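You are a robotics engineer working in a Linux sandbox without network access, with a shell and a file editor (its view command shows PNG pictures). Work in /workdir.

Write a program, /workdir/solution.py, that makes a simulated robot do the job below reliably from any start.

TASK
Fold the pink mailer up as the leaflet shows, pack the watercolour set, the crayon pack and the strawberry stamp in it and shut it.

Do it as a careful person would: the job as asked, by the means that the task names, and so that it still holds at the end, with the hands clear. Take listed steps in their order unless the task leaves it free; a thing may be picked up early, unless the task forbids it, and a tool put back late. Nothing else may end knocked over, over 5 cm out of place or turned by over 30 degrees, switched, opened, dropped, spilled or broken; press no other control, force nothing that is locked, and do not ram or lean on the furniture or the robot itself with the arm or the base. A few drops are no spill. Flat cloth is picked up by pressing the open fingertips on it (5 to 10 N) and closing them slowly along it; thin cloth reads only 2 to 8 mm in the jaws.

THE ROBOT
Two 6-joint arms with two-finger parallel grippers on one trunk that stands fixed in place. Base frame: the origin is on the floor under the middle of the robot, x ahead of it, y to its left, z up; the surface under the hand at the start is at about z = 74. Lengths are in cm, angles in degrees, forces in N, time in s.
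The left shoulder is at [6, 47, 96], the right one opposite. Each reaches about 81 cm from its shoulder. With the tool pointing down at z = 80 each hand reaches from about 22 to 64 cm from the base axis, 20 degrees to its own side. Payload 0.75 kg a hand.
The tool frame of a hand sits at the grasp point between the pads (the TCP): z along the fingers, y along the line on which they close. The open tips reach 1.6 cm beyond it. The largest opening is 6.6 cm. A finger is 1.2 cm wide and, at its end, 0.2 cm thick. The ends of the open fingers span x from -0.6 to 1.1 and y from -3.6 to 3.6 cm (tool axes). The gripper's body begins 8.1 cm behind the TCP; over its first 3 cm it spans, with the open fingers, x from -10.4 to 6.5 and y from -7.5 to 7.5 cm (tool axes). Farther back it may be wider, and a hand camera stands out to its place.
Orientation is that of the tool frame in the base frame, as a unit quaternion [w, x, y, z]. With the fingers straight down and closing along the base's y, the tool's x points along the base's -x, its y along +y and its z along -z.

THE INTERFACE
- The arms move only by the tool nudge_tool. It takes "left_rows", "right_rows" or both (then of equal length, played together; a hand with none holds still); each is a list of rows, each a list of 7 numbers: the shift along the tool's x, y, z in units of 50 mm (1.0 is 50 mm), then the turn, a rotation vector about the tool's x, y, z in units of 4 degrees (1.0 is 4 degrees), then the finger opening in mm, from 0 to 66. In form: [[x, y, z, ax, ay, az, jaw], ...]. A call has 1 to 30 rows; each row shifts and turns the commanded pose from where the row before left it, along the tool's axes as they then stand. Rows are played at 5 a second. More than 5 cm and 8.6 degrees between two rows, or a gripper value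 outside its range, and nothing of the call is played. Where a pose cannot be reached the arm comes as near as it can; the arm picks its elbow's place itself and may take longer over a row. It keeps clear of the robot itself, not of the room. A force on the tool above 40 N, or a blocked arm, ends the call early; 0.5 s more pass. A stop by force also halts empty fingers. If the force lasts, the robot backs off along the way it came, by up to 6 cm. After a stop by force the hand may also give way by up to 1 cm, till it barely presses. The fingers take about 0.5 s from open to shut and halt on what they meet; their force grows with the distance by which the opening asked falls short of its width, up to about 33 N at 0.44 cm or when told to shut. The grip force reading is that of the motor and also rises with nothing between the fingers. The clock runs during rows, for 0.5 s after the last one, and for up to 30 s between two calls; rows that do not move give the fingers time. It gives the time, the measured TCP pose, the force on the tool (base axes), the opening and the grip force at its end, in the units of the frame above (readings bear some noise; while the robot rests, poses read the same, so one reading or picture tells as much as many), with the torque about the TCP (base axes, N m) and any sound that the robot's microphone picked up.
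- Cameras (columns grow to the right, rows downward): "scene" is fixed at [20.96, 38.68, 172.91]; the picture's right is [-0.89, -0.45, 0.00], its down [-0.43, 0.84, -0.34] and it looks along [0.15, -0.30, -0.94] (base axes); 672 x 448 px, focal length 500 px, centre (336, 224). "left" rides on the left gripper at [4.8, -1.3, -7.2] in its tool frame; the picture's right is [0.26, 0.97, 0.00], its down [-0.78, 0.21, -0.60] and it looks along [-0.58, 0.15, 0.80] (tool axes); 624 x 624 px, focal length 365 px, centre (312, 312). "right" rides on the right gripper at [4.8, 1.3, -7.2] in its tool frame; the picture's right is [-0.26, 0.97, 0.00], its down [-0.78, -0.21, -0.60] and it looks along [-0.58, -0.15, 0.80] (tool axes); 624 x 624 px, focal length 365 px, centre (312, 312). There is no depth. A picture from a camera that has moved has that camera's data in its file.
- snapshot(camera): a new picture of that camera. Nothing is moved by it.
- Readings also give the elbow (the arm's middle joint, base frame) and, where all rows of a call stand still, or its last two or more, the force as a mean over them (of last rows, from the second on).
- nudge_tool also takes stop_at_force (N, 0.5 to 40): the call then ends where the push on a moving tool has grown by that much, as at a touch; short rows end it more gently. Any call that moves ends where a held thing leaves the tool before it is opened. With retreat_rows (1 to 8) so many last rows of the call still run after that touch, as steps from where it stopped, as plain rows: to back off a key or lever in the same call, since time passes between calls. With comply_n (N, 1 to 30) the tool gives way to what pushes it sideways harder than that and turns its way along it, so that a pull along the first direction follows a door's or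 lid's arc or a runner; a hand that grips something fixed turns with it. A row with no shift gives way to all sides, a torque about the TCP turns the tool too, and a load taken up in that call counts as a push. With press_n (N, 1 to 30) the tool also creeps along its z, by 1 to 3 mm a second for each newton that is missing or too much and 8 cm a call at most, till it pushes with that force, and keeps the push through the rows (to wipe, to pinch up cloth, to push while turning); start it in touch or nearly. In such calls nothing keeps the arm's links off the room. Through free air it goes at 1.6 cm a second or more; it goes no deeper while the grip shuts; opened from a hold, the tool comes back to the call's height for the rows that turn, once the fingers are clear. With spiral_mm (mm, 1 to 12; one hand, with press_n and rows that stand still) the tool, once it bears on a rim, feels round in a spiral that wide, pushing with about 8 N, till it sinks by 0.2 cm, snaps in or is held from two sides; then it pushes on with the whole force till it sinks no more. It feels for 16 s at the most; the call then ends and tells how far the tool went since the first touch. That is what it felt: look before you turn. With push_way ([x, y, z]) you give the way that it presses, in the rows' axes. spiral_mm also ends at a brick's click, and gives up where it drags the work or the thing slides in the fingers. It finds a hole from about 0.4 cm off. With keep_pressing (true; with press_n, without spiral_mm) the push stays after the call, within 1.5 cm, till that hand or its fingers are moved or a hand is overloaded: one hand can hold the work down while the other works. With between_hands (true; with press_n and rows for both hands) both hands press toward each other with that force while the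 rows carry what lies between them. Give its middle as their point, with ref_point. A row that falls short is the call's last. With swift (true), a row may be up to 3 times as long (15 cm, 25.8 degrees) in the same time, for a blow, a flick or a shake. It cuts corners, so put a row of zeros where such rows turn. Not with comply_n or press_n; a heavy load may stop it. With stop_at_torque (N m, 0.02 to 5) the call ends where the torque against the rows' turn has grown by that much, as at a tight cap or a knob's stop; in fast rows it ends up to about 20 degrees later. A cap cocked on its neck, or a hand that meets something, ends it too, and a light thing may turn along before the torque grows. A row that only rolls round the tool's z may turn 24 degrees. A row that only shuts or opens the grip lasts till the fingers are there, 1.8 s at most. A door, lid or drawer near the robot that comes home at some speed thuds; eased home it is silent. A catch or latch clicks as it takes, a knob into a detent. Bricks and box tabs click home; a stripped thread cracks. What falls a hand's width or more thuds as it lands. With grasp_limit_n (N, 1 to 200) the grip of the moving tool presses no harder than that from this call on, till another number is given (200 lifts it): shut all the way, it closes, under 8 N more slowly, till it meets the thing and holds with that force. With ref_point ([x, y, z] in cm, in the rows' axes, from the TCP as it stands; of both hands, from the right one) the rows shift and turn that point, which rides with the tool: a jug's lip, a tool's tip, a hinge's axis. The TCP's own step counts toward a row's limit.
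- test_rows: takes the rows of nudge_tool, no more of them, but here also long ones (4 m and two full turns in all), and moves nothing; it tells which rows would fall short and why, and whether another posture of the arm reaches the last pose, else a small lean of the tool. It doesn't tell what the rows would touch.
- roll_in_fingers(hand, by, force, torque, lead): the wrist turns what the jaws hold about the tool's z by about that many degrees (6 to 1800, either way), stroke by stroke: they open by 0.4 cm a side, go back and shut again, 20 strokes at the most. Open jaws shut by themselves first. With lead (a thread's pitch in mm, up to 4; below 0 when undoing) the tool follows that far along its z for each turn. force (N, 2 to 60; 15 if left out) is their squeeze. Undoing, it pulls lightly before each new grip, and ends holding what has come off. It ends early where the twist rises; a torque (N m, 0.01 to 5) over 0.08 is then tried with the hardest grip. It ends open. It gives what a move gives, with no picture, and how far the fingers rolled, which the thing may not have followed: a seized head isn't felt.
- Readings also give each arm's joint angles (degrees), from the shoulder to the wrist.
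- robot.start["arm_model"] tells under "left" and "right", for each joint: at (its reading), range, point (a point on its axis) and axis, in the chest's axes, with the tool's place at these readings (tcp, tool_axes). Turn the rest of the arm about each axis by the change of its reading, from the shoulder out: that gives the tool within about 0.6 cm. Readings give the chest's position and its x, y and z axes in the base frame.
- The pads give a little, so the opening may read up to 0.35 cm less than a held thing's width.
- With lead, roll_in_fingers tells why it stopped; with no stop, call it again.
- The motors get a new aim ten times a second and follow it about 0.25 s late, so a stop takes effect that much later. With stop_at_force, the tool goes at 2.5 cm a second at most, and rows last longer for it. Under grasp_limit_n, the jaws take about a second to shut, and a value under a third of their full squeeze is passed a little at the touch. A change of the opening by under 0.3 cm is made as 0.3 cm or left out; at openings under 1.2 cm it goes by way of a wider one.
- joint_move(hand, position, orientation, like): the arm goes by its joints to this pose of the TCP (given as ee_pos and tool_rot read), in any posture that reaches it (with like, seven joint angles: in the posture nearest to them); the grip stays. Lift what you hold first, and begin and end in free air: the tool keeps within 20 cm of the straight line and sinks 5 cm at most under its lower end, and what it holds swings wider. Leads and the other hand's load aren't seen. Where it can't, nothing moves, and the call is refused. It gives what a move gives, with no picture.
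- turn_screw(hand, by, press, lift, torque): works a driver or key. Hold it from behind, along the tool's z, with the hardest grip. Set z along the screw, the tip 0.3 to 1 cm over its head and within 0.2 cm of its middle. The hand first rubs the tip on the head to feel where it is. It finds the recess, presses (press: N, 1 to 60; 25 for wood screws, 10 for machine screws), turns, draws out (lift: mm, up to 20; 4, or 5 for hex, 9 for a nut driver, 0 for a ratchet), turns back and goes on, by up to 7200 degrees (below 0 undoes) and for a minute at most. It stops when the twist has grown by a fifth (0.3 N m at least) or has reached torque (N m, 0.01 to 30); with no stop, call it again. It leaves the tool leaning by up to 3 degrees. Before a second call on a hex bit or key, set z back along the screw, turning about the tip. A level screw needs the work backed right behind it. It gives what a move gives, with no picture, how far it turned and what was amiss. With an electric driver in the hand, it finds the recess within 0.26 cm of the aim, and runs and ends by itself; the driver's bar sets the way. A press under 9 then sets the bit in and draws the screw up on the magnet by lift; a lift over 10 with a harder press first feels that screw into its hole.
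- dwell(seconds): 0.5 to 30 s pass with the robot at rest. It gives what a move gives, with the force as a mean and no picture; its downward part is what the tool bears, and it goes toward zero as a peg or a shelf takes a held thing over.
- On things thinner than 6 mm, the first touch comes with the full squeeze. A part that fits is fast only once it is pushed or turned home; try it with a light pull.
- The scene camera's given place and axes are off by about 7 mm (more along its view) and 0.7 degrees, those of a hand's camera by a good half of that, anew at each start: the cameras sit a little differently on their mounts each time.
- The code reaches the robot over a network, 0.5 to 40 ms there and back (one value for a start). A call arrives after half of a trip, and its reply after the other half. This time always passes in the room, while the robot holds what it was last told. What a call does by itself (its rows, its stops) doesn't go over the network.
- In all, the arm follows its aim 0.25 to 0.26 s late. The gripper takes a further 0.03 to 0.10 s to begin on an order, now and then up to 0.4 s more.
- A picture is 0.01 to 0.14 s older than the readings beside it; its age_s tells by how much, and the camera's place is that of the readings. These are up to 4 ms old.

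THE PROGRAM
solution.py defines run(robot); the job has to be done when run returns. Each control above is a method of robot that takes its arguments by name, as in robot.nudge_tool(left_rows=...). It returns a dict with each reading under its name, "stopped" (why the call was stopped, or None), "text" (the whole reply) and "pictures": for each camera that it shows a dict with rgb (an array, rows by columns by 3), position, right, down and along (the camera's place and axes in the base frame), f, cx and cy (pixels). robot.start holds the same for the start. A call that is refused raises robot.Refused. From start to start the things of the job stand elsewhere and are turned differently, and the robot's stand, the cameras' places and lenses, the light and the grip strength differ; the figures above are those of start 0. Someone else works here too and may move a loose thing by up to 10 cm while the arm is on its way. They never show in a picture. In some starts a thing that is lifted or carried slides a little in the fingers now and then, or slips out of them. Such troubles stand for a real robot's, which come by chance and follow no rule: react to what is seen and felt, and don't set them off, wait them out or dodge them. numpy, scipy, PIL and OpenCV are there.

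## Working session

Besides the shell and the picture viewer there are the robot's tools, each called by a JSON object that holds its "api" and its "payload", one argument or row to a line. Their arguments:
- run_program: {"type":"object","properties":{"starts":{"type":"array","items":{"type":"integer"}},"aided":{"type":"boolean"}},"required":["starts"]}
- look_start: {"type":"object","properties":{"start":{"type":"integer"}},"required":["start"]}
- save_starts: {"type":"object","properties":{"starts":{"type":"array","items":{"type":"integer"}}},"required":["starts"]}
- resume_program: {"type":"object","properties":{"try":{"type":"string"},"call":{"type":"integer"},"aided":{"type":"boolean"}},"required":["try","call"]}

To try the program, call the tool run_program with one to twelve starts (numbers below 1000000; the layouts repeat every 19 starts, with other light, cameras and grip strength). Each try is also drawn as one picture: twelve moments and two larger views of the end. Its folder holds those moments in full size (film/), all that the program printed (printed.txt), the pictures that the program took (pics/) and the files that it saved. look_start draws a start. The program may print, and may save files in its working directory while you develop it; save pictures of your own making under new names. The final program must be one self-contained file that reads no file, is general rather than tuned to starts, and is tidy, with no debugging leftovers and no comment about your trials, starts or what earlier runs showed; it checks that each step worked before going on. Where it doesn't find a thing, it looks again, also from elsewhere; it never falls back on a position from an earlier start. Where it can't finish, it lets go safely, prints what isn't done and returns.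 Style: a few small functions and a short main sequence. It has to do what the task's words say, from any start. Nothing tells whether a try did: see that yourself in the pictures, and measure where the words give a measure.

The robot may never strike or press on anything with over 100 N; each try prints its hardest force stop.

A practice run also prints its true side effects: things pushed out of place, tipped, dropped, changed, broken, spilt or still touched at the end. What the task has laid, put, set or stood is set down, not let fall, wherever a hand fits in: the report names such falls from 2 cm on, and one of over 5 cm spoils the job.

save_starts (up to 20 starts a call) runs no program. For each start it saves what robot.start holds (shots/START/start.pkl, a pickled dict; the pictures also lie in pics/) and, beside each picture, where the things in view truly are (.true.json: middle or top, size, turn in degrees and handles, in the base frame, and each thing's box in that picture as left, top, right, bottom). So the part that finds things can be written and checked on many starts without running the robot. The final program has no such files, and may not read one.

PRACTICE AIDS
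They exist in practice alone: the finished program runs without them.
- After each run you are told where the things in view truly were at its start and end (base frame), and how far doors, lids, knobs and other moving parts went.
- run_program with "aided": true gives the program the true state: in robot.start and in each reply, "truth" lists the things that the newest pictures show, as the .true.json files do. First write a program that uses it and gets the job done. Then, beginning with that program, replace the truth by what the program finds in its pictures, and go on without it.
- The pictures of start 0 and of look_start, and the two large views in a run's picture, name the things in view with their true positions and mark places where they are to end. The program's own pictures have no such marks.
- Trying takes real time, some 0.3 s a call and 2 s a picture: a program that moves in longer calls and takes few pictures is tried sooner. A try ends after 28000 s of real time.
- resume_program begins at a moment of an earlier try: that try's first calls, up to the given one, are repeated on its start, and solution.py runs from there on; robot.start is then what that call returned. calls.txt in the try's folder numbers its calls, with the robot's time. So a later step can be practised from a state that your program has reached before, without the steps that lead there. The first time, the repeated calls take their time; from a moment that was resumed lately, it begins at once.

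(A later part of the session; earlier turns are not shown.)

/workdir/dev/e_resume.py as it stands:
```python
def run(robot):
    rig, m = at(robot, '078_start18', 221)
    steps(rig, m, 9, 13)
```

```bash
cd /workdir; grep -v aligned runs/087_start14/log.txt | cut -c1-190 | head -48; echo; grep -v aligned runs/088_start2/log.txt | cut -c1-190; echo; grep -v aligned runs/089_start4/log.txt | cut -c1-190
```

```text
AT ('086_start14', 254, 9, 10) 0.7
resumed from state 254 at call 254
== 9 roll_side from call 254
[held] #255 x=35.5 y=10.5 yaw=-6 front=84 back=88 lid=8 Lfe=80 Lbe=73 Rbe=85
  () l miss [ 0.1  0.  -0. ] 0deg F [ 0.  0. -2.] w 2.18 r miss [ 0.  -0.3 -0.1] 1deg F [-13.   0.  -6.] w 6.57
[over] #259 x=35.7 y=11.2 yaw=-6 front=84 back=87 lid=8 Lfe=82 Lbe=77 Rfe=87 Rbe=87 Ro=71 Rt=35 Ri=71
  () l miss [0.2 0.  0.1] 1deg F [ 1. -0. -0.] w 2.18 r miss [0.2 0.2 0.7] 1deg F [ -7. -13.  10.] w 5.48
[low] #261 x=35.6 y=10.5 yaw=-6 front=85 back=85 lid=8 Lfe=82 Lbe=75 Rfe=89 Rbe=89 Ro=89 Rt=52 Ri=106
  () r miss [ 0.1  0.  -0. ] 0deg F [-10. -19.   4.] w 3.86
[squeezed] #263 x=35.7 y=10.0 yaw=-6 front=85 back=85 lid=8 Lfe=81 Lbe=74 Rfe=90 Rbe=90 Ro=90 Rt=59 Ri=121
  () r miss [ 0.1 -0.2 -0.5] 0deg F [11. 20. -2.] w 0.82
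[seated] #265 x=35.6 y=9.8 yaw=-6 front=85 back=85 lid=9 Lfe=81 Lbe=75 Rfe=90 Rbe=90 Ro=90 Rt=64 Ri=116
  () r miss [ 0.  -0.5 -0.6] 1deg F [-3. -4. 27.] w 0.86
[squeezed] #268 x=35.8 y=10.0 yaw=-6 tilt=3 front=85 back=85 lid=9 Lfe=83 Lbe=75 Rfe=90 Rbe=90 Ro=90 Rt=60 Ri=120
  () r miss [ 0.2 -0.1 -0.3] 0deg F [ 5.  9. -9.] w 0.86
[seated] #270 x=35.6 y=9.8 yaw=-6 front=85 back=85 lid=8 Lfe=83 Lbe=75 Rfe=90 Rbe=90 Ro=90 Rt=61 Ri=119
  () r miss [ 0.1 -0.4 -0.4] 0deg F [ 6.  8. 20.] w 0.82
[squeezed] #273 x=35.8 y=10.0 yaw=-6 tilt=3 front=85 back=84 lid=8 Lfe=83 Lbe=75 Rfe=90 Rbe=90 Ro=90 Rt=62 Ri=118
  () r miss [ 0.2 -0.1 -0.4] 0deg F [ 1. -1. -9.] w 0.86
[seated] #275 x=35.7 y=9.7 yaw=-6 front=85 back=85 lid=8 Lfe=83 Lbe=75 Rfe=90 Rbe=90 Ro=90 Rt=63 Ri=117
  () r miss [ 0.1 -0.4 -0.6] 1deg F [ 0.  2. 34.] w 0.82
[look] #281 t=756 x=35.8 y=10.1 yaw=-7 front=87 back=82 lid=8 Lfe=93(!83) Lbe=87(!74) Rfe=85 Rbe=85 Ro=53 Rt=43 Ri=62 e=0.94
[look] #292 t=781 x=34.6 y=11.6 yaw=-6 front=86 back=78 lid=7 Lfe=103(!83) Lbe=88(!75) Rfe=85 Rbe=85 Ro=51 Rt=37 Ri=64 e=0.94
[held] #296 x=34.4 y=11.4 yaw=-6 front=84 back=92 lid=4 Lfe=83 Lbe=76 Rbe=88
  () l miss [ 0.3 -0.1  0.3] 2deg F [-8.  5. 25.] w 2.15 r miss [-0.  -0.2 -0. ] 1deg F [-2.  0.  0.] w 6.57
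[over] #300 x=34.5 y=11.6 yaw=-6 front=83 back=91 Lfe=83 Lbe=81 Rfe=88 Rbe=89 Ro=79 Rt=19 Ri=65
  () l miss [ 0.4 -0.2  0.3] 3deg F [-4.  2. 21.] w 2.21 r miss [-0.   0.4  1. ] 1deg F [-12. -20.  15.] w 5.68
[low] #302 x=34.5 y=11.6 yaw=-6 front=84 back=91 lid=6 Lfe=83 Lbe=81 Rfe=89 Rbe=90 Ro=89 Rt=44 Ri=110
  () r miss [-0.1  0.3  0.1] 1deg F [ -9. -20.   3.] w 3.93
[squeezed] #304 x=34.6 y=11.6 yaw=-6 front=84 back=91 lid=6 Lfe=83 Lbe=84 Rfe=90 Rbe=90 Ro=90 Rt=58 Ri=122
  () r miss [-0.1  0.4 -0.2] 1deg F [13. 27. -9.] w 0.82
[seated] #306 x=34.6 y=11.4 yaw=-6 front=84 back=91 lid=6 Lfe=83 Lbe=81 Rfe=90 Rbe=90 Ro=90 Rt=61 Ri=119
  () r miss [-0.2  0.1 -0.5] 0deg F [ 1.  5. 22.] w 0.89
[squeezed] #309 x=34.7 y=11.5 yaw=-6 front=84 back=91 lid=6 Lfe=83 Lbe=84 Rfe=90 Rbe=90 Ro=90 Rt=60 Ri=119
  () r miss [ 0.1  0.2 -0.1] 1deg F [ 6. 11. -8.] w 0.86
[seated] #311 x=34.7 y=11.5 yaw=-6 front=84 back=91 lid=6 Lfe=83 Lbe=82 Rfe=90 Rbe=90 Ro=90 Rt=61 Ri=118
  () r miss [ 0.1  0.1 -0. ] 1deg F [-5. -9. 18.] w 0.86
[squeezed] #314 x=34.7 y=11.5 yaw=-6 front=84 back=91 lid=6 Lfe=83 Lbe=82 Rfe=90 Rbe=90 Ro=90 Rt=61 Ri=119
  () r miss [ 0.1  0.2 -0.2] 0deg F [-0.  1. -3.] w 0.82
[seated] #316 x=34.6 y=11.4 yaw=-6 front=84 back=91 lid=6 Lfe=82 Lbe=80 Rfe=90 Rbe=90 Ro=90 Rt=62 Ri=118
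  () r miss [-0.   0.1 -0.5] 0deg F [-1. -0. 28.] w 0.89
[look] #322 t=840 x=35.0 y=11.2 yaw=-5 front=84 back=93 Lfe=102(!82) Lbe=88(!80) Rfe=86 Rbe=84 Ro=91 Rt=43 Ri=66(!81) e=0.97
[held] #323 x=34.7 y=11.4 yaw=-6 front=84 back=91 lid=6 Lfe=82 Lbe=80 Ri=81
  () l miss [ 0.5 -0.3  0.3] 3deg F [-2.  0. 20.] w 2.18 r miss [-0.2  0.2  0.2] 1deg F [-13.   1.  -6.] w 6.6
[over] #331 x=34.7 y=11.4 yaw=-6 front=84 back=91 lid=8 Lfe=82 Lbe=80 Rfe=89 Rbe=90 Ro=86 Rt=59 Ri=67
  () l miss [ 0.5 -0.3  0.4] 3deg F [-1.  0. 19.] w 2.18 r miss [ 0.   0.1 -0.1] 0deg F [ -7. -14.   2.] w 5.51
[low] #333 x=34.7 y=11.4 yaw=-6 front=84 back=91 lid=-3 Lfe=82 Lbe=80 Rfe=89 Rbe=90 Ro=87 Rt=53 Ri=94
  () r miss [0.3 0.6 1.7] 2deg F [-11. -22.  16.] w 3.8

AT ('086_start2', 245, 9, 10) 0.1
resumed from state 245 at call 245
== 9 roll_side from call 245
[held] #246 x=35.4 y=11.7 yaw=-5 front=86 back=88 lid=6 Lfe=82 Lbe=82 Ri=102
  () l miss [0.1 0.  0. ] 0deg F [ 2.  0. -1.] w 2.14 r miss [-0.1  0.2 -0.3] 1deg F [-11.   1.  -4.] w 6.6
  SOUND 249 heard: click, click
[look] #258 t=722 x=35.9(!35.4) y=11.4 yaw=-6 Lfe=92(!82) Lbe=83 e=0.97
END

AT ('086_start4', 231, 9, 10) 0.2
resumed from state 231 at call 231
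== 9 roll_side from call 231
[held] #236 x=35.4 y=12.0 yaw=-5 front=91 back=88 lid=8 Lfe=85 Lbe=83 Rfe=87
  () l miss [ 0.2 -0.   0.2] 1deg F [-10.   5.  23.] w 1.83 r miss [-0.2 -0.4  0.2] 1deg F [ 4.  0. -2.] w 6.59
[up] #240 x=35.4 y=12.0 yaw=-5 front=91 back=88 lid=9 Lfe=86 Lbe=84 Rfe=88 Ro=56 Rt=3 Ri=20
  () l miss [ 0.1 -0.1  0.2] 1deg F [-7.  5. 21.] w 1.85 r miss [ 0.  -0.   0.1] 0deg F [-6. -9.  2.] w 6.59
[over] #242 x=35.4 y=12.0 yaw=-5 front=91 back=88 lid=8 Lfe=86 Lbe=84 Rfe=90 Rbe=90 Ro=90 Rt=34 Ri=35
  () l miss [ 0.2 -0.1  0.3] 1deg F [-6.  4. 20.] w 1.85 r miss [ 0.2 -0.2  0.1] 1deg F [ -8. -17.   4.] w 4.96
[low] #244 x=35.4 y=12.0 yaw=-5 front=91 back=88 lid=7 Lfe=86 Lbe=85 Rfe=90 Rbe=90 Ro=89 Rt=98 Ri=54
  () r miss [0.1 0.2 0.5] 1deg F [ -7. -17.   4.] w 3.63
[squeezed] #246 x=35.4 y=12.0 yaw=-5 front=91 back=88 lid=8 Lfe=87 Lbe=85 Rfe=90 Rbe=90 Ro=90 Rt=69 Ri=110
  () r miss [0.  0.1 0.5] 1deg F [ 6. 12. -4.] w 0.94
  SOUND 247 heard: click, click
[seated] #248 x=35.4 y=11.7 yaw=-5 front=91 back=89 lid=8 Lfe=84 Lbe=82 Rfe=90 Rbe=90 Ro=90 Rt=83 Ri=97
  () r miss [-0.2 -0.1 -0.6] 0deg F [-3. -4. 19.] w 0.92
[look] #258 t=724 x=35.7 y=11.1(!11.7) yaw=-6 lid=10 Lfe=90(!84) Lbe=87(!81) e=0.88
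END
```

```bash
cd /workdir && ls && wc -l src/*.py && cat go.sh build.sh sum.sh && cat src/h_main.py
```

```text
__pycache__
build.sh
dev
go.sh
last.sh
pics
runs
shots
solution.py
src
start0
sum.sh
   73 src/a_head.py
  234 src/b_arm.py
  327 src/c_vision.py
  103 src/d_setup.py
  329 src/e_fold.py
  212 src/f_pack.py
   69 src/g_shut.py
   65 src/h_main.py
 1412 total
#!/bin/bash
# go.sh            : dev build that runs all steps from the start
# go.sh TRY CALL FIRST [LAST] : dev build that resumes
cd /workdir
if [ -z "$1" ]; then ./build.sh dev/e32.py; else
printf "def run(robot):\n    rig, m = at(robot, '$1', $2)\n    steps(rig, m, $3, ${4:-99})\n" > dev/e_resume.py; ./build.sh dev/e_resume.py; fi
#!/bin/bash
# usage: build.sh exp.py  (dev build)   |  build.sh final
cd /workdir
if [ "$1" = final ]; then cat src/*.py | grep -v '#DEV$' > solution.py; else cat src/*.py dev/devlib.py $1 > solution.py; fi
cat src/*.py dev/devlib.py > dev/all.py
python3 -m py_compile solution.py
#!/bin/bash
# sum.sh TRY : one block per start with what went wrong
cd /workdir
for d in runs/$1_start*; do echo "## ${d#runs/} $(grep -c '^END' $d/log.txt) stages: $(awk '/^== /{if(n>e)printf "%s:%d ",s,n; s=$2; n=0; e=1} /^\[look\]/{n++} /\(slid\)/{n--} END{if(n>e)printf "%s:%d ",s,n}' $d/log.txt) $(grep '^\[look\]' $d/log.txt | tail -1 | cut -c8-120)"
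grep -E '^(Starting|FAILED|MOVED|   at|Not done)|thud' $d/log.txt | cut -c1-170; grep -E 'Error|Traceback' $d/printed.txt; done


# ---------------------------------------------------------------- the job

EAR_IN = 62
# Places (x, y, yaw) of the mailer at which both hands reach what they need.
FOR_WING, FOR_WALLS, FOR_RIGHT, FOR_LEFT = (28.5, 12.5, -6), (41, 12.5, -1), (35, 11.5, -6), (42, 0.5, 15)
FOR_PACKING, FOR_LID = (32, 0, 25), (39, 0, 0)

# Where, with which hand, what to do, and how far which creases have to stay folded after it.
FOLDING = (
    (FOR_WING, "left", pry_wing, {("wing", 1): 38}),
    (FOR_WING, "left", start_back_wall, {"back": 28}),
    (FOR_WALLS, "left", pry_front_wall, {"front": 12}),
    (FOR_WALLS, "left", push_front_wall, {"front": 74}),
    (FOR_WALLS, "left", swing_back_wall, {"back": 70}),
    (FOR_WALLS, "left", turn_ears, {("front ear", 1): EAR_IN, ("back ear", 1): EAR_IN}),
    (FOR_WALLS, "right", turn_ears, {("front ear", -1): EAR_IN, ("back ear", -1): EAR_IN}),
    (FOR_RIGHT, "right", kink_flap, {("inner", -1): 11}),
    (FOR_RIGHT, "right", lift_flap, {("outer", -1): 18}),
    (FOR_RIGHT, "right", roll_side, {("outer", -1): 80, ("inner", -1): 80, ("tabs", -1): 2}),
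    (FOR_LEFT, "left", kink_flap, {("inner", 1): 11}),
    (FOR_LEFT, "left", lift_flap, {("outer", 1): 18}),
    (FOR_LEFT, "left", roll_side, {("outer", 1): 80, ("inner", 1): 80, ("tabs", 1): 2}))
SHUTTING = (
    (FOR_LID, "left", fold_wing, {("wing", 1): 84}),
    (FOR_LID, "right", crease_tuck, {"tuck": 45}),
    (FOR_LID, "right", fold_wing, {("wing", -1): 84}),
    (FOR_LID, "right", close_lid, {"lid": 84}))


def fold(rig, mailer, place, hand, action, wanted):
    """Do one step of the leaflet, again if need be, till the cameras show that it holds."""
    arm = getattr(rig, hand)
    rig.left.vigour = rig.right.vigour = 1.0
    for tries in range(5):
        if all(mailer.state[name] >= angle for name, angle in wanted.items()):
            return
        if tries == 4:
            raise Trouble(f"{action.__name__.replace('_', ' ')} with the {hand} hand doesn't work")
        with attempt(rig):
            bring(rig, mailer, place)
            back_off(rig, arm)
            action(rig, arm, mailer)
            park(rig, arm)
        look(rig, mailer, *wanted)


def run(robot):
    rig, left_to_do = Rig(robot), "folding, packing and shutting"
    try:
        mailer = get_ready(rig)
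        for step in FOLDING:
            fold(rig, mailer, *step)
        left_to_do = "packing and shutting"
        for thing in THINGS:
            pack(rig, mailer, thing)
        left_to_do = "shutting"
        for step in SHUTTING:
            fold(rig, mailer, *step)
        print("The mailer is folded, packed and shut.")
    except (Trouble, robot.Refused) as trouble:
        print(f"Not done: {left_to_do}, because {trouble}")
    with suppress(Trouble, robot.Refused):
        let_go(rig, *rig.arms)
```

```bash
cd /workdir && cat src/e_fold.py
```

```text
# ---------------------------------------------------------------- holding and moving the mailer

CLEAR_OF_LID = -1.5  # u at which an upright hand's camera misses the lid
FRICTION = 0.55  # of card on the table
TOLERANCE = (1.3, 1.3, 4.5)  # of the mailer's place


def take_hold(rig, arm, free, contact, step):
    """Bring a hand through poses in free air and on into touch, unless it's there already."""
    if np.linalg.norm(contact[-1].p - arm.goal().p) > 1.5:
        back_off(rig, arm)
        rig.approach({arm: free})
        rig.move({arm: contact}, step)


def hold(rig, arm, mailer, spot, lean=45, jaw=20):
    """Press the mailer on the table at (u, v), the hand leaning out to its own side."""
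    pose = mailer.touch((*spot, CARD), leaning(-90 * arm.side, lean), X * arm.side, jaw, 0, -10 * Z)
    take_hold(rig, arm, [*way_out(arm, pose)[::-1], pose.shifted(Z)], [pose.shifted(0), pose], 0.5)


def hold_bottom(rig, arm, mailer):
    hold(rig, arm, mailer, (-0.6, -4.5 + 2 * arm.side), 32, 52)


def hold_ears(rig, arm, mailer):
    """Lay the fingers across the two ears of this side and draw them down, so that front and back wall stand upright."""
    def across(height, jaw, load=0):
        return mailer.touch((-0.15, (8.6 - load / 25) * arm.side, height), leaning(-93 * arm.side, 72), X * arm.side, jaw, 0, -load * Z)

    take_hold(rig, arm, [across(13, OPEN).backed(5), across(8, OPEN)],
              [across(6.8, OPEN), across(6.5, OPEN, 3), across(6.2, 48, 5), across(5.8, 32, 7), across(5.5, 22, 6)], 0.3)


def bear_down(rig, arm, mailer, load=10):
    """Lay the fingers across a side wall and press on it."""
    def across(height, push=0):
        return mailer.touch((-2.5, 8.5 * arm.side, height), leaning(-90 * arm.side, 60), X * arm.side, 20, 0, -push * Z)

    take_hold(rig, arm, [across(10).backed(8), across(7.5)], [across(6.3), across(6, load), across(6, load)], 0.7)


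def astride(arm, mailer, height, jaw, load=0):
    """The pose with the fingers on both sides of a wall: the right hand's on the right wall, the left's on the front wall."""
    spot, across = ((CLEAR_OF_LID, -10.45), -Y) if arm.side < 0 else ((-7, 4.5), X)
    return mailer.touch((*spot, height), -Z, across, jaw, 0, -load * Z)


def grip_wall(rig, arm, mailer):
    """Take a wall in the hand and hold the mailer down by it."""
    above, around = astride(arm, mailer, 10, 40), astride(arm, mailer, 4.5, 40)
    take_hold(rig, arm, [above.shifted(vec(-4, -6, 4) if arm.side < 0 else 4 * Y + 4 * Z), above],
              [around, *[around._replace(jaw=SHUT)] * 3, astride(arm, mailer, 4.5, SHUT, 10 if arm.side < 0 else 3)], 1)


def carry(rig, mailer, goal):
    """Slide the mailer to (x, y, yaw) by its right wall or, where that is unfinished or out of reach, by its front wall."""
    by_right = "front" not in mailer.loose and rig.right.joints(*astride(rig.right, mailer, 11, 40)[:2]) is not None
    arm = rig.right if by_right else rig.left
    let_go(rig, rig.other(arm))
    grip_wall(rig, arm, mailer)
    rig.move({arm: [astride(arm, mailer, 4.5, SHUT, 3)]})
    mailer.state.update(zip(PLACE, goal))
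    rig.move({arm: [astride(arm, mailer, 4.5, SHUT, load) for load in (3, 10 if by_right else 3)]})
    if not by_right:
        let_go(rig, arm)


def slide(rig, mailer, goal, load=7):
    """Slide the mailer to (x, y, yaw) with both hands' fingertips, each on the first spot that it can follow."""
    def dragging(arm, spot):
        frames = (mailer.but(dict(zip(PLACE, place))).frame() for place in places)
        points = np.array([origin + turn @ vec(spot[0], spot[1] * arm.side, CARD - TABLE) for origin, turn in frames])
        headings = np.degrees(np.arctan2(points[:, 1] - 47 * arm.side, points[:, 0] - 30))
        return [Mailer(0, 0, 0).touch(point, leaning(heading, 42), level(heading + 90), 12, 0,
                                      load * (FRICTION * way / max(np.linalg.norm(way), 0.1) - Z))
                for point, heading, way in zip(points, headings, np.gradient(points, axis=0))]

    spots = [(1, 15)] if mailer.state["back"] > 15 else [(9, 14), (2, 16), (12, 7), (21, 7), (-3, 22)]
    places = np.linspace([mailer.state[name] for name in PLACE], goal, 7)
    paths = {arm: max((dragging(arm, spot) for spot in spots), key=lambda path: all(map(arm.at_ease, path)))
             for arm in rig.arms}
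    back_off(rig, *rig.arms)
    rig.approach({arm: [*way_out(arm, path[0])[::-1], path[0].shifted(Z)] for arm, path in paths.items()})
    rig.move({arm: [path[0].shifted(0), path[0]._replace(push=-load * Z)] for arm, path in paths.items()}, 0.5)
    rig.move(paths)
    where(rig, mailer, "slid")  #DEV
    mailer.state.update(zip(PLACE, goal))
    let_go(rig, *rig.arms)


def bring(rig, mailer, goal):
    """See to it that the mailer lies at (x, y, yaw)."""
    for _ in range(5):
        if np.all(np.abs(np.subtract([mailer.state[name] for name in PLACE], goal)) < TOLERANCE):
            return
        (slide if mailer.state["outer", -1] < 15 else carry)(rig, mailer, goal)
        look(rig, mailer)
    raise Trouble("the mailer doesn't slide into place")


# ---------------------------------------------------------------- folding

class Lever:
    """Poses in which the trailing finger of an open hand pries up a panel by its edge."""

    def __init__(self, mailer, name, edge, aside=0, finger=1):
        _, hinge, axis, _ = PANELS[name]
        self.mailer, self.out, self.finger = mailer, np.cross(Z, axis), finger
        self.start = max(mailer.state[name], 0)
        self.radius = (vec(*edge, 0) - hinge) @ self.out
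        self.hinge = vec(*edge, 0) - self.radius * self.out
        self.fingers = rot(self.out, aside) @ (-cos(8) * Z - sin(8) * self.out)

    def at(self, angle, below=0.0, squeeze=0.0, down=0.0, off=0.0):
        """With the edge at this angle, the fingertip lower than it and `off` farther out, squeezing along the panel."""
        way, normal = cos(angle) * self.out + sin(angle) * Z, cos(angle) * Z - sin(angle) * self.out
        point = self.hinge + self.radius * way + below * self.fingers + off * self.out
        lift = 2 * normal if squeeze and not down else 0
        return self.mailer.touch(point, self.fingers, self.out * self.finger, OPEN, self.finger, lift - squeeze * way - down * Z)

    def pry(self, rig, arm, end):
        """Take up the edge and raise it. Off the table only the friction of a hard squeeze can do that."""
        start = self.start if self.start > 6 else 0
        below, held = min(self.radius * sin(start), 1.5), rig.other(arm).goal()
        down, squeeze = (4, 8) if below < 0.6 else (0, 5)
        rig.approach({arm: [self.at(start, -12, off=-3), self.at(start, -3, off=-0.5),
                            self.at(start, min(below, self.radius * sin(start) - 1.2), off=1)]})
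        stroke = [self.at(start, below, 0, down, 0.7), self.at(start, below, squeeze, down)] + [
            self.at(angle, below, np.interp(angle, (45, 80), (squeeze, 1))) for angle in np.linspace(start, end, 13)[1:]]
        rig.move({arm: stroke, rig.other(arm): [held._replace(push=held.push * Z - pose.push * (0.25, 0.25, 0))
                                                for pose in stroke]}, 0.4)
        rig.wait(2)

    def leave(self, rig, arm, angle):
        """Let the panel spring back from this angle and go up."""
        rig.move({arm: [self.at(0.8 * angle, 1), self.at(0.5 * angle, 1, off=1), self.at(0.5 * angle, -3, off=0.5),
                        self.at(0.5 * angle, -10, off=-3)]})


def pry_wing(rig, arm, mailer):
    """Pry the left wing up, to serve as a handle for the lid and the back wall."""
    lever = Lever(mailer, ("wing", 1), (20.5, 15.53))
    end = 40 if lever.start < 8 else 85
    hold(rig, rig.right, mailer, (19.5, -7.5))
    lever.pry(rig, arm, end)
    lever.leave(rig, arm, end)


def swing_back_wall(rig, arm, mailer, angle=148):
    """Take the left wing and swing the lid with the back wall up to this angle."""
    start, wing, lid = mailer.state["back"], max(mailer.state["wing", 1], 14), mailer.state["lid"]

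    def grip(back, jaw=SHUT, lead=0, bend=0):
        left = np.interp(back, (start, start + 55), (1, 0))
        swung = mailer.but({"back": back, "lid": lid * left, ("wing", 1): wing * left + bend})
        pose = swung.pinch(("wing", 1), (22, 14), -Y, Z, jaw)
        return pose._replace(tool=rot(mailer.frame()[1][:, 1], lead) @ pose.tool)

    hold(rig, rig.right, mailer, (4.5, -19))
    rig.approach({arm: [grip(start, 40).backed(10), grip(start, 40).backed(4)]})
    rig.move({arm: [grip(start, 40), *[grip(start)] * 3]})
    rig.move({arm: [grip(back, SHUT, -8) for back in np.linspace(start, angle, 20)[1:]]}, 0.8)
    rig.wait(6)
    rest, wing = 0.55 * angle, wing * (angle < 120)
    rig.move({arm: [grip(back) for back in np.linspace(angle, rest + 20, 6)]})
    if not wing:  # the handle isn't needed any more: bend it flat again, out of the side flap's way
        rig.move({arm: [grip(rest + 20, bend=bend) for bend in (-14, -28)]})
        rig.wait(2)
    rig.move({arm: [grip(rest), grip(rest, 45), grip(rest, 45).backed(8)]})
    mailer.state.update({"back": rest, "lid": 4, ("wing", 1): 16 if wing else 4})


def start_back_wall(rig, arm, mailer):
    swing_back_wall(rig, arm, mailer, 105)


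def pry_front_wall(rig, arm, mailer):
    lever = Lever(mailer, "front", (-13.3, -3.5))
    end = 40 if lever.start < 8 else 85
    hold(rig, rig.right, mailer, (2, -6.5))
    lever.pry(rig, arm, end)
    lever.leave(rig, arm, end)


def push_front_wall(rig, arm, mailer):
    """Push the front wall so far over that it stays upright."""
    lever = Lever(mailer, "front", (-13.3, -2.3), 21)
    hold(rig, rig.right, mailer, (2.5, -9.5))
    lever.pry(rig, arm, 143)
    rig.wait(4)
    rig.move({arm: [lever.at(angle, 1.5) for angle in (120, 100, 80, 65)] + [lever.at(65, -7)]})
    mailer.state.update({"front": 84, ("front ear", 1): -9, ("front ear", -1): -9})


def turn_ear(rig, arm, mailer, wall, angle=148):
    """Push an ear round its crease with one finger of the open hand, well past square."""
    ear, end = (wall + " ear", arm.side), 1 if wall == "back" else -1

    def push(turned, off=0.4):
        state = {ear: turned, wall: np.interp(turned, (0, 90), (mailer.state[wall], 90))}
        turn, shift = mailer.but({**dict.fromkeys(PLACE, 0), **state}).placements()[ear]
        point = shift + turn @ vec(8.8 * end, 14.8 * arm.side, -off) - TABLE * Z
        heading = arm.side * np.interp(turned, (-20, 0, 40, 140), (-78, -92, -92, -84 + 8 * end))
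        lean = 42 if wall == "back" else np.interp(turned, (-20, 60), (22, 42))
        return mailer.touch(point, leaning(heading, lean), level(heading - 90), OPEN, -arm.side * end)

    start, off = (0, 3) if wall == "back" else (-20, 3.5)  # pushing the front wall over bends its ears outward
    if mailer.state[ear] > 45:
        start, off = 35, 1.5
    rig.approach({arm: [push(start, off).backed(10), push(start, off)]})
    rig.move({arm: [push(turned) for turned in np.linspace(start, angle, 13)]}, 0.8)
    rig.wait(4)
    rig.move({arm: [push(turned) for turned in np.linspace(angle, 70, 6)] + [push(70).backed(10)]})
    mailer.state[ear] = 82


def turn_ears(rig, arm, mailer):
    hold_bottom(rig, rig.other(arm), mailer)
    for wall in ("front", "back"):
        if mailer.state[wall + " ear", arm.side] < EAR_IN:
            turn_ear(rig, arm, mailer, wall)


def push_ears(rig, arm, mailer):
    """Nudge both ears of a side in with the open hand, lest they stand over the side flap."""
    def beside(v, w=3.4):
        return mailer.touch((-0.2, v * arm.side, w), leaning(0, 13), X * arm.side, 60)

    rig.approach({arm: [beside(18, 11), beside(14.5)]})
    rig.move({arm: [beside(9.4), beside(9.4), beside(13), beside(18, 11)]}, 0.7)


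def hold_for_flap(rig, arm, mailer):
    if arm is rig.right:
        hold_bottom(rig, rig.left, mailer)
    else:
        grip_wall(rig, rig.right, mailer)


def kink_flap(rig, arm, mailer):
    """Pry up the inner wall at the end of a side flap, so that its edge stays off the table."""
    lever = Lever(mailer, ("inner", arm.side), (-1, 24.87 * arm.side), 0, arm.side)
    hold_for_flap(rig, arm, mailer)
    lever.pry(rig, arm, 55)
    lever.leave(rig, arm, 55)
    mailer.state["inner", arm.side] = 20


def lift_flap(rig, arm, mailer):
    """Slip the lower finger of the open hand under a side flap and stand it up."""
    def under(angle, radius=11.5):
        point = -1, arm.side * (HALF_WIDTH + radius * cos(angle)), 0.25 + radius * sin(angle)
        return mailer.touch(point, leaning(-90 * arm.side, np.interp(angle, (0, 40), (44, 55))), Y, OPEN, arm.side)

    hold_for_flap(rig, arm, mailer)
    if arm is rig.left:  # holding these ears down may have spread them
        push_ears(rig, arm, mailer)
        truth(rig, "ears", None)  #DEV
    rig.approach({arm: [under(30, 21), under(5, 15.2)]})
    rig.move({arm: [under(0, 14.6), under(0, 12.6)]}, 0.5)
    rig.move({arm: [under(angle) for angle in range(10, 91, 10)]}, 0.7)
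    rig.wait(2)
    rig.move({arm: [under(80), under(60), under(40, 14), under(40, 22)]})
    mailer.state["outer", arm.side] = 36


def seat_tabs(rig, arm, pose):
    """Squeeze a rolled wall, then draw it down through a light grip, till its tabs click."""
    heard = rig.clicks
    for squeeze in (6, 4, 8):
        rig.move({arm: [pose(9.8, 1.7, 0, 13), *[pose(10.45, 1.7, 0, SHUT)] * 3]}, 0.3)
        truth(rig, "squeezed", arm); where(rig, rig.m, "", arm)  #DEV
        with suppress(Trouble):
            rig.move({arm: [pose(10.45, 1.7, 0, SHUT)] * 2 + [pose(10.45, 0.7, 0, SHUT)._replace(push=-2 * squeeze * Z)] * 3},
                     0.2, grasp_limit_n=squeeze)
        truth(rig, "seated", arm); where(rig, rig.m, "", arm)  #DEV
        rig.move({arm: [pose(9.7, 0.7, 0, 15)] * 2}, grasp_limit_n=200)
        if rig.clicks > heard:
            return


def roll_over(rig, arm, mailer):
    """One finger rolls the inner wall over the ears and pushes its foot home; the other keeps the outer wall upright."""
    s = arm.side

    def pose(v, w, lean, jaw):  # v and w are those of the leading fingertip
        return mailer.touch((CLEAR_OF_LID, v * s, w), leaning(-90 * s, lean), -Y, jaw, s)

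    def poses(*path):
        return [pose(*point) for point in path]

    if mailer.state["top", s] + mailer.state["inner", s] > 75:  # it has been rolled and has sprung back
        rig.approach({arm: poses((20, 15, 28, 66), (14, 8.6, 28, 66))})
        rig.move({arm: poses((9, 8.4, 28, 66), (7.2, 8, 26, 56))}, 0.5)
    else:
        rig.approach({arm: poses((26, 15, 16, 30), (25.5, 5, 16, 30))})
        rig.move({arm: poses((22.5, 5.2, 16, 40), (19.5, 7, 19, 55), (16.5, 8.6, 22, 66))}, 0.8)
        if globals().get("VERBOSE"): truth(rig, "up", None); where(rig, mailer, "")  #DEV
        rig.move({arm: poses((13, 9.6, 26, 66), (10.3, 9.7, 26, 66), (8.8, 9.2, 24, 60), (7.8, 8, 20, 50))}, 0.5)
    if globals().get("VERBOSE"): truth(rig, "over", None); where(rig, mailer, "")  #DEV
    rig.move({arm: poses((7.6, 6.6, 15, 42), (7.7, 5.2, 10, 37), (7.8, 4, 5, 35), (7.4, 1.3, 0, 38))}, 0.5)
    mailer.state.update({("outer", s): 52, ("top", s): 45, ("inner", s): 65})
    truth(rig, "low", arm); where(rig, mailer, "", arm)  #DEV
    seat_tabs(rig, arm, pose)
    rig.move({arm: poses((7.3, 1.6, 3, 42), (7.3, 3.6, 10, 46), (6.8, 6, 22, 58), (7, 8.8, 26, 66), (9, 12, 26, 66))}, 0.7)


def roll_side(rig, arm, mailer):
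    """Make a side wall; it holds once its tabs have clicked."""
    s, heard = arm.side, rig.clicks
    if arm is rig.right:
        hold_ears(rig, rig.left, mailer)
    else:
        grip_wall(rig, rig.right, mailer)
    if globals().get("VERBOSE"): truth(rig, "held", None); where(rig, mailer, "")  #DEV
    if mailer.state["outer", s] > 80:  # its tabs stick halfway
        bear_down(rig, arm, mailer, 14)
        back_off(rig, arm)
    if rig.clicks == heard:
        roll_over(rig, arm, mailer)
    if rig.clicks > heard:
        locked = {"front": 88, "back": 88, **{(name, s): 90 for name in ("outer", "top", "inner", "front ear", "back ear")}}
        mailer.state.update({**locked, ("tabs", s): 2})
        mailer.loose = [name for name in mailer.loose if name not in locked]
        bear_down(rig, arm, mailer, 14)
    back_off(rig, arm)
```

```bash
cd /workdir && ./go.sh && cat src/a_head.py src/b_arm.py src/d_setup.py
```

```text
"""Fold the pink mailer, pack the three things from the board in it and shut it.

Lengths are in cm and angles in degrees. The mailer's frame has its origin on the table under the middle of the
bottom panel, u (first axis) toward the lid, v to the left and w up.
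"""
import re
from contextlib import contextmanager, suppress
from typing import NamedTuple

import cv2
import numpy as np
from scipy.ndimage import map_coordinates
from scipy.optimize import least_squares
from scipy.spatial.transform import Rotation

X, Y, Z = np.eye(3)
SIDE = {"left": 1, "right": -1}
TABLE = 74.0


class Trouble(Exception):
    """A step did not work."""


def vec(*values):
    return np.array(values, float)


def unit(v):
    return np.asarray(v, float) / np.linalg.norm(v)


def sin(angle):
    return np.sin(np.radians(angle))


def cos(angle):
    return np.cos(np.radians(angle))


def wrap(angle, period=360.0):
    return (angle + period / 2) % period - period / 2


def rot(axis, angle):
    """Rotation matrix about a unit axis."""
    x, y, z = axis
    k = np.array([[0, -z, y], [z, 0, -x], [-y, x, 0]])
    return np.eye(3) + sin(angle) * k + (1 - cos(angle)) * k @ k


def from_rotvec(v):
    return Rotation.from_rotvec(v, degrees=True).as_matrix()


def to_rotvec(matrix):
    return Rotation.from_matrix(matrix).as_rotvec(degrees=True)


def axes(z, y):
    """Tool axes with the fingers along z, closing as nearly along y as possible."""
    z = unit(z)
    y = unit(y - z * np.dot(y, z))
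    return np.column_stack([np.cross(y, z), y, z])


def leaning(heading, lean):
    """The direction of fingers that lean this far from straight down, the tips leading toward `heading`."""
    return vec(cos(heading) * sin(lean), sin(heading) * sin(lean), -cos(lean))


def level(heading):
    return vec(cos(heading), sin(heading), 0)

# ---------------------------------------------------------------- arms

UPPER_ARM, ELBOW_BEND, FOREARM, WRIST_TO_TCP = 30.59, 11.23, 30.0, 19.98
WRIST_AXES = np.array([[0, 0, 1], [0, 1, 0], [-1, 0, 0.0]])
JOINT_LOW, JOINT_HIGH = vec(-60, -60, 20, -170, 8, -171), vec(120, 68, 160, 170, 122, 171)
STIFFNESS = vec(135, 135, 165, 40, 70, 40)  # of the joints, N m per radian
OPEN, SHUT = 66.0, 0.0
HAND_OUTLINE = np.array([(x, y * s, -8.1) for x, y in ((6.5, 3), (2.3, 7.5), (-2.3, 7.5), (-10.4, 2.6)) for s in (1, -1)])
PARKED = vec(-3, 0, 101, 24, 83, -102)  # joint readings with the hand out of the way, its camera toward the mailer
CHEST = 17.8  # x of the robot's front


def forward(side, q):
    """TCP position and tool axes at these six joint angles."""
    turn = rot(Z, -side * q[0])
    p = vec(6, 47 * side, 96) + turn @ rot(Y, q[1] + ELBOW_BEND) @ Z * UPPER_ARM
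    turn = turn @ rot(Y, q[1] + q[2] - 90)
    p = p + turn[:, 0] * FOREARM
    turn = turn @ rot(X, -side * q[3]) @ rot(Y, q[4]) @ rot(X, -side * q[5])
    return p + turn[:, 0] * WRIST_TO_TCP, turn @ WRIST_AXES


def inverse(side, p, tool):
    """Joint angles for a TCP pose, or None where it is out of reach."""
    w = p - tool[:, 2] * WRIST_TO_TCP - vec(6, 47 * side, 96)
    d = np.linalg.norm(w)
    if not 10 < d < UPPER_ARM + FOREARM - 0.01:
        return None
    heading = np.degrees(np.arctan2(w[1], w[0]))
    shoulder = np.degrees(np.arctan2(np.hypot(w[0], w[1]), w[2])
                          - np.arccos((d * d + UPPER_ARM ** 2 - FOREARM ** 2) / (2 * d * UPPER_ARM)))
    elbow = 180 - np.degrees(np.arccos((UPPER_ARM ** 2 + FOREARM ** 2 - d * d) / (2 * UPPER_ARM * FOREARM)))
    m = (rot(Z, heading) @ rot(Y, shoulder + elbow - 90)).T @ tool @ WRIST_AXES.T
    roll, pitch, spin = np.degrees([np.arctan2(m[1, 0], -m[2, 0]), np.arccos(np.clip(m[0, 0], -1, 1)),
                                    np.arctan2(m[0, 1], m[0, 2])])
    return vec(-side * heading, shoulder - ELBOW_BEND, elbow + ELBOW_BEND, -side * roll, pitch, -side * spin)


def lag(side, q, way):
    """How far each joint stays behind its command, by weight and by friction, having last moved that way."""
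    p, tool = forward(side, q)
    reach = np.linalg.norm((p - 14 * tool[:, 2])[:2] - (6, 47 * side))
    return vec(0.18, 0.0245 * reach, 0.55, 0.15, 0.25, 0.2) * way - vec(0, 0.031 * reach, 0.3, 0, 0, 0)


def wind_up(side, q, push):
    """How far each joint's command has to lead for the fingertips to push with this force."""
    poses = [forward(side, q + step) for step in np.vstack([np.zeros(6), np.eye(6)])]
    tips = np.array([p + 1.6 * tool[:, 2] for p, tool in poses])
    return np.degrees(np.degrees((tips[1:] - tips[0]) / 100) @ push / STIFFNESS)


class Pose(NamedTuple):
    """A TCP position, tool axes, an opening in mm, and the force that the hand is to exert there."""
    p: np.ndarray
    tool: np.ndarray
    jaw: float
    push: np.ndarray = np.zeros(3)

    def shifted(self, way):
        return self._replace(p=self.p + way, push=np.zeros(3))

    def backed(self, distance):
        return self.shifted(-distance * self.tool[:, 2])

    def toward(self, other, share):
        p, jaw, push = (self[i] + (other[i] - self[i]) * share for i in (0, 2, 3))
        return Pose(p, self.tool @ from_rotvec(to_rotvec(self.tool.T @ other.tool) * share), jaw, push)

    def rows_to(self, other, step):
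        return 1 + int(max(np.linalg.norm(other.p - self.p) / step, abs(other.jaw - self.jaw) / 16,
                           np.linalg.norm(to_rotvec(self.tool.T @ other.tool)) / 4,
                           np.linalg.norm((other.push - self.push) * (1, 1, 0.3))))


class Arm:
    """One arm: its calibration, where it is meant to be and what it was last told."""

    def __init__(self, name, reading):
        self.name, self.side = name, SIDE[name]
        self.offset = np.zeros(6)  # true joint angles minus read ones
        self.mount = np.zeros(6)  # shift and turn of the camera on its mount
        self.sag = np.zeros(3)  # commanded place minus the one reached, apart from friction
        self.vigour = 1.0  # share of a planned push that is made; less after an overload
        self.jaw = OPEN
        self.update(reading)
        self.restart()

    def restart(self):
        """Carry on from where the arm stands."""
        self.aim = self.drive = self.read.copy()
        self.push = np.zeros(3)
        self.trail = np.zeros(6)  # -1 to 1: the way each joint last moved
        self.told = forward(self.side, self.read + lag(self.side, self.read, 0))

    def update(self, reading):
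        self.read = np.delete(reading[self.name + "_joint angles"], 2)
        self.width = reading[self.name + "_grip_width"]
        self.force = np.array(reading[self.name + "_force"])

    def pose(self):
        """Where the TCP truly is."""
        return forward(self.side, self.read + self.offset)

    def goal(self):
        """Where the TCP is meant to be."""
        return Pose(*forward(self.side, self.aim + self.offset), self.jaw, self.push)

    def parked(self):
        return np.allclose(self.aim, PARKED, atol=3)

    def learn(self):
        self.sag = np.clip(self.sag + self.goal()[0] - self.pose()[0], -1, 1)

    def joints(self, p, tool):
        """The joint readings at which the TCP truly has this pose, or None."""
        q = inverse(self.side, p, tool)
        if q is None:
            return None
        q = q - self.offset
        return q if np.all((q > JOINT_LOW) & (q < JOINT_HIGH)) else None

    def at_ease(self, pose):
        """Whether the hand takes this pose well within its reach and clear of the robot's front."""
        q, wrist = self.joints(pose.p, pose.tool), pose.backed(WRIST_TO_TCP).p - (6, 47 * self.side, 96)
        return (q is not None and abs(q[5]) < 160 and np.linalg.norm(wrist) < 56.5
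                and (pose.p + HAND_OUTLINE @ pose.tool.T)[:, 0].min() > CHEST + 1)

    def row(self, q, jaw, push):
        """The row that takes the arm on to the joint readings q, with its friction made up for."""
        p, tool = forward(self.side, q)
        drive = inverse(self.side, p + self.sag, tool)
        drive = q if drive is None or np.abs(drive - q).max() > 20 else drive
        drive = drive + wind_up(self.side, q, push * self.vigour) if push.any() else drive
        self.trail = np.clip(self.trail + (drive - self.drive) / 0.25, -1, 1)
        self.aim, self.drive, self.jaw, self.push = q, drive, jaw, push
        p, tool = forward(self.side, drive + lag(self.side, drive, self.trail))
        p0, tool0 = self.told
        shift, swing = p - p0, to_rotvec(tool0.T @ tool)
        share = 1 / max(1, np.linalg.norm(shift) / 4.9, np.linalg.norm(swing) / 8.4)
        self.told = p0 + shift * share, tool0 @ from_rotvec(swing * share)
        return [float(x) for x in (*tool0.T @ shift * share / 5, *swing * share / 4, jaw)]

    def reach(self, p, tool):
        q = self.joints(p, tool)
        if q is None:
            raise Trouble(f"the {self.name} hand can't reach {np.round(p, 1)}")
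        return q

    def sweep(self, q, jaw):
        """Joint readings and openings, row by row, on the way to q by the joints."""
        poses = [forward(self.side, self.aim + (q - self.aim) * t) for t in np.linspace(0, 1, 13)]
        n = 12 * max(max(np.linalg.norm(b[0] - a[0]) / 2.8, np.linalg.norm(to_rotvec(a[1].T @ b[1])) / 6.0)
                     for a, b in zip(poses, poses[1:]))
        return [(self.aim + (q - self.aim) * t, jaw, np.zeros(3)) for t in np.linspace(0, 1, int(n) + 2)[1:]]


class Rig:
    """The robot with both arms and the scene camera's calibration."""

    def __init__(self, robot):
        self.robot = robot
        self.left, self.right = self.arms = [Arm(name, robot.start) for name in SIDE]
        self.scene_mount = np.zeros(6)
        self.clicks = 0  # heard so far
        self.align()

    def other(self, arm):
        return self.right if arm is self.left else self.left

    def play(self, tracks, **options):
        """Play {arm: track} together. Card that gives way in the jaws ends a call too; then the rest is played anew."""
        n, done = max(len(track) for track in tracks.values()), 0
        tracks = {arm: track + track[-1:] * (n - len(track)) for arm, track in tracks.items()}
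        while done < n:
            rows = {f"{arm.name}_rows": [arm.row(*step) for step in track[done:done + 30]] for arm, track in tracks.items()}
            self.update(self.robot.nudge_tool(**rows, **options))
            stop = self.reply["stopped"] or ("out of reach" in self.reply["text"] and "a hand fell short")
            if not stop:
                done += 30
                continue
            print("STOP", stop[:90], self.left.force, self.right.force)  #DEV
            tracks = {arm: tracks.get(arm) or [(arm.aim, arm.jaw, arm.push)] * n for arm in self.arms}
            self.align()
            if "held thing" not in stop:
                for arm in self.arms:
                    arm.vigour *= 0.8 if f"({arm.name} hand)" in stop else 1
                raise Trouble(stop)
            done += max(int(re.search(r"row (\d+)", stop)[1]) - 1, 1)

    def update(self, reply):
        self.reply = reply
        self.clicks += reply["text"].count("click")
        for arm in self.arms:
            arm.update(reply)

    def move(self, paths, step=1.0, **options):
        """Take each arm of {arm: poses} along straight lines through its poses, all in step."""
        tracks, last = {arm: [] for arm in paths}, {arm: arm.goal() for arm in paths}
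        for stage in zip(*paths.values()):
            n = max(last[arm].rows_to(pose, step) for arm, pose in zip(paths, stage))
            for arm, pose in zip(paths, stage):
                between = [last[arm].toward(pose, share) for share in np.arange(1, n + 1) / n]
                tracks[arm] += [(arm.reach(p, tool), jaw, push) for p, tool, jaw, push in between]
                last[arm] = pose
        for arm, track in tracks.items():
            if np.abs(np.diff([arm.aim] + [row[0] for row in track], axis=0)).max() > 40:
                raise Trouble(f"the {arm.name} wrist would have to flip")
        self.play(tracks, **options)

    def approach(self, paths, step=1.5):
        """Go by the joints to the first pose and on through the others, in free air; learn where the hands rest."""
        for arm in paths:
            arm.sag = np.zeros(3)
        self.play({arm: arm.sweep(arm.reach(*poses[0][:2]), poses[0].jaw) for arm, poses in paths.items()})
        self.move({arm: poses[1:] for arm, poses in paths.items()}, step)
        for arm in paths:
            arm.learn()

    def wait(self, seconds):
        self.update(self.robot.dwell(seconds=seconds))

    def align(self):
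        """Name the hands' present poses outright, so that later rows add to a command that is known."""
        for arm in self.arms:
            arm.restart()
        for arm in self.arms:
            p, tool = arm.told
            with suppress(self.robot.Refused):
                self.update(self.robot.joint_move(
                    hand=arm.name, position=p.tolist(), like=np.insert(arm.read, 2, 0).tolist(),
                    orientation=np.roll(Rotation.from_matrix(tool).as_quat(), 1).tolist()))
                print("  aligned", arm.name, (forward(arm.side, arm.read)[0] - forward(arm.side, arm.aim)[0]).round(1), self.reply["time_s"], self.reply["stopped"])  #DEV


# ---------------------------------------------------------------- getting ready and looking

PLACE = ("x", "y", "yaw")


def park(rig, *arms):
    rig.play({arm: arm.sweep(PARKED, OPEN) for arm in arms})


def way_out(arm, pose):
    """Poses that lead the hand back from this one and out to its own side, in front of the lid."""
    back = pose.backed(12 if pose.tool[2, 2] > -0.95 else 7).shifted(Z)
    return [back, back.shifted(vec(-3, 9 * arm.side, 3))]


def back_off(rig, *arms):
    """Take the hands off whatever they hold or press on."""
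    paths = {}
    for arm in arms:
        if not arm.parked():
            loose = arm.goal().shifted(0)._replace(jaw=arm.jaw or min(10 * arm.width + 28, OPEN))
            paths[arm] = [loose, loose, loose.shifted(1.5 * Z), *way_out(arm, loose)]
    for count in (5, 4, 3):
        with suppress(Trouble):
            return paths and rig.move({arm: path[:count] for arm, path in paths.items()}, 1.5)


def let_go(rig, *arms):
    busy = [arm for arm in arms if not arm.parked()]
    if busy:
        back_off(rig, *busy)
        park(rig, *busy)


@contextmanager
def attempt(rig):
    """Where the steps within run into trouble, say so and take both hands away."""
    try:
        yield
    except Trouble as trouble:
        print("Starting over:", trouble)
        failed(rig, trouble)  #DEV
        let_go(rig, *rig.arms)


def viewpoint(arm, target, heading, lean, facing, distance):
    """Joint readings at which the hand's camera, turned toward `facing`, looks at the target; or None."""
    tool = axes(leaning(heading, lean), rot(Z, facing) @ Y)
    mirror = vec(1, arm.side, 1)
    p = target - tool @ (CAMERA_AXES[:, 2] * mirror * distance + CAMERA_PLACE * mirror)
    return arm.joints(p, tool) if p[2] > TABLE + 8 and min(p[0], p[0] - 14 * tool[0, 2]) > 30 else None


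def survey(rig, arm, mailer, count=7):
    """Pictures of the flat blank from postures that differ as much as possible."""
    origin, turn = mailer.frame()
    target = origin + turn @ vec(6, 0, 0)
    options = [viewpoint(arm, target, heading, lean, facing, distance)
               for heading in range(0, 360, 45) for lean in (10, 25, 40) for facing in range(0, 360, 30)
               for distance in (24, 30, 36)]
    options = np.array([q for q in options if q is not None and abs(q[3]) < 60 and 30 < q[4] and abs(q[5]) < 150
                        and (forward(arm.side, q)[1] @ CAMERA_AXES[:, 2])[2] < -0.75 and forward(arm.side, q)[0][0] < 50])
    weight = vec(2, 1, 1, 1.5, 1, 0.5)
    chosen = [options[np.argmin(np.abs((options - options.mean(0)) * weight).sum(1))]]
    while len(chosen) < count:
        chosen.append(options[np.argmax(np.min([np.linalg.norm((options - q) * weight, axis=1) for q in chosen], 0))])
    views = []
    for q in sorted(chosen, key=lambda q: -q[5]) + [PARKED]:
        rig.play({arm: arm.sweep(q, OPEN)})
        views.append(View(rig, arm))
    return views


def get_ready(rig):
    """Find the blank and calibrate arms and cameras on it."""
    for _ in range(3):
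        park(rig, *rig.arms)
        scene = View(rig)
        mailer = find_blank(scene) or find_blank(View(rig, rig.left)) or find_blank(View(rig, rig.right))
        if mailer:
            fit_mailer([scene], mailer, {"x": 2, "y": 2, "yaw": 3}, (8, 4))
            views = [scene] + survey(rig, rig.left, mailer) + survey(rig, rig.right, mailer)
            moved = np.sum(scene.votes() * View(rig).votes() < 0) > 0.1 * scene.silhouette(mailer).sum()
            print("changed", np.sum(scene.votes() * View(rig).votes() < 0) / scene.silhouette(mailer).sum())  #DEV
            if not moved and calibrate(rig, mailer, views):
                return mailer
    raise Trouble("the flat mailer can't be made out")


def look(rig, mailer, *creases):
    """Update the mailer's place and folds from the scene camera and those of parked hands; `creases` may be anywhere."""
    views = [View(rig)] + [View(rig, arm) for arm in rig.arms if arm.parked()]
    record(rig, mailer, views, creases)  #DEV
    seek(views[0], mailer)
    spread = {name: 6 for name in mailer.loose if mailer.state[name] or name in creases}
    scan(views, mailer, {name: np.arange(-12, 112, 6) for name in spread if name in creases})
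    spread.update(x=0.6, y=0.6, yaw=1.5)
    for steps in (np.arange(-3, 4), np.arange(-2, 3) / 2):
        scan(views, mailer, {name: mailer.state[name] + steps * step for name, step in spread.items()})
    errors = fit_mailer(views, mailer, spread, (8, 5, 4))
    report(rig, mailer, views, errors, [k for k in spread if k in PANELS])  #DEV
```

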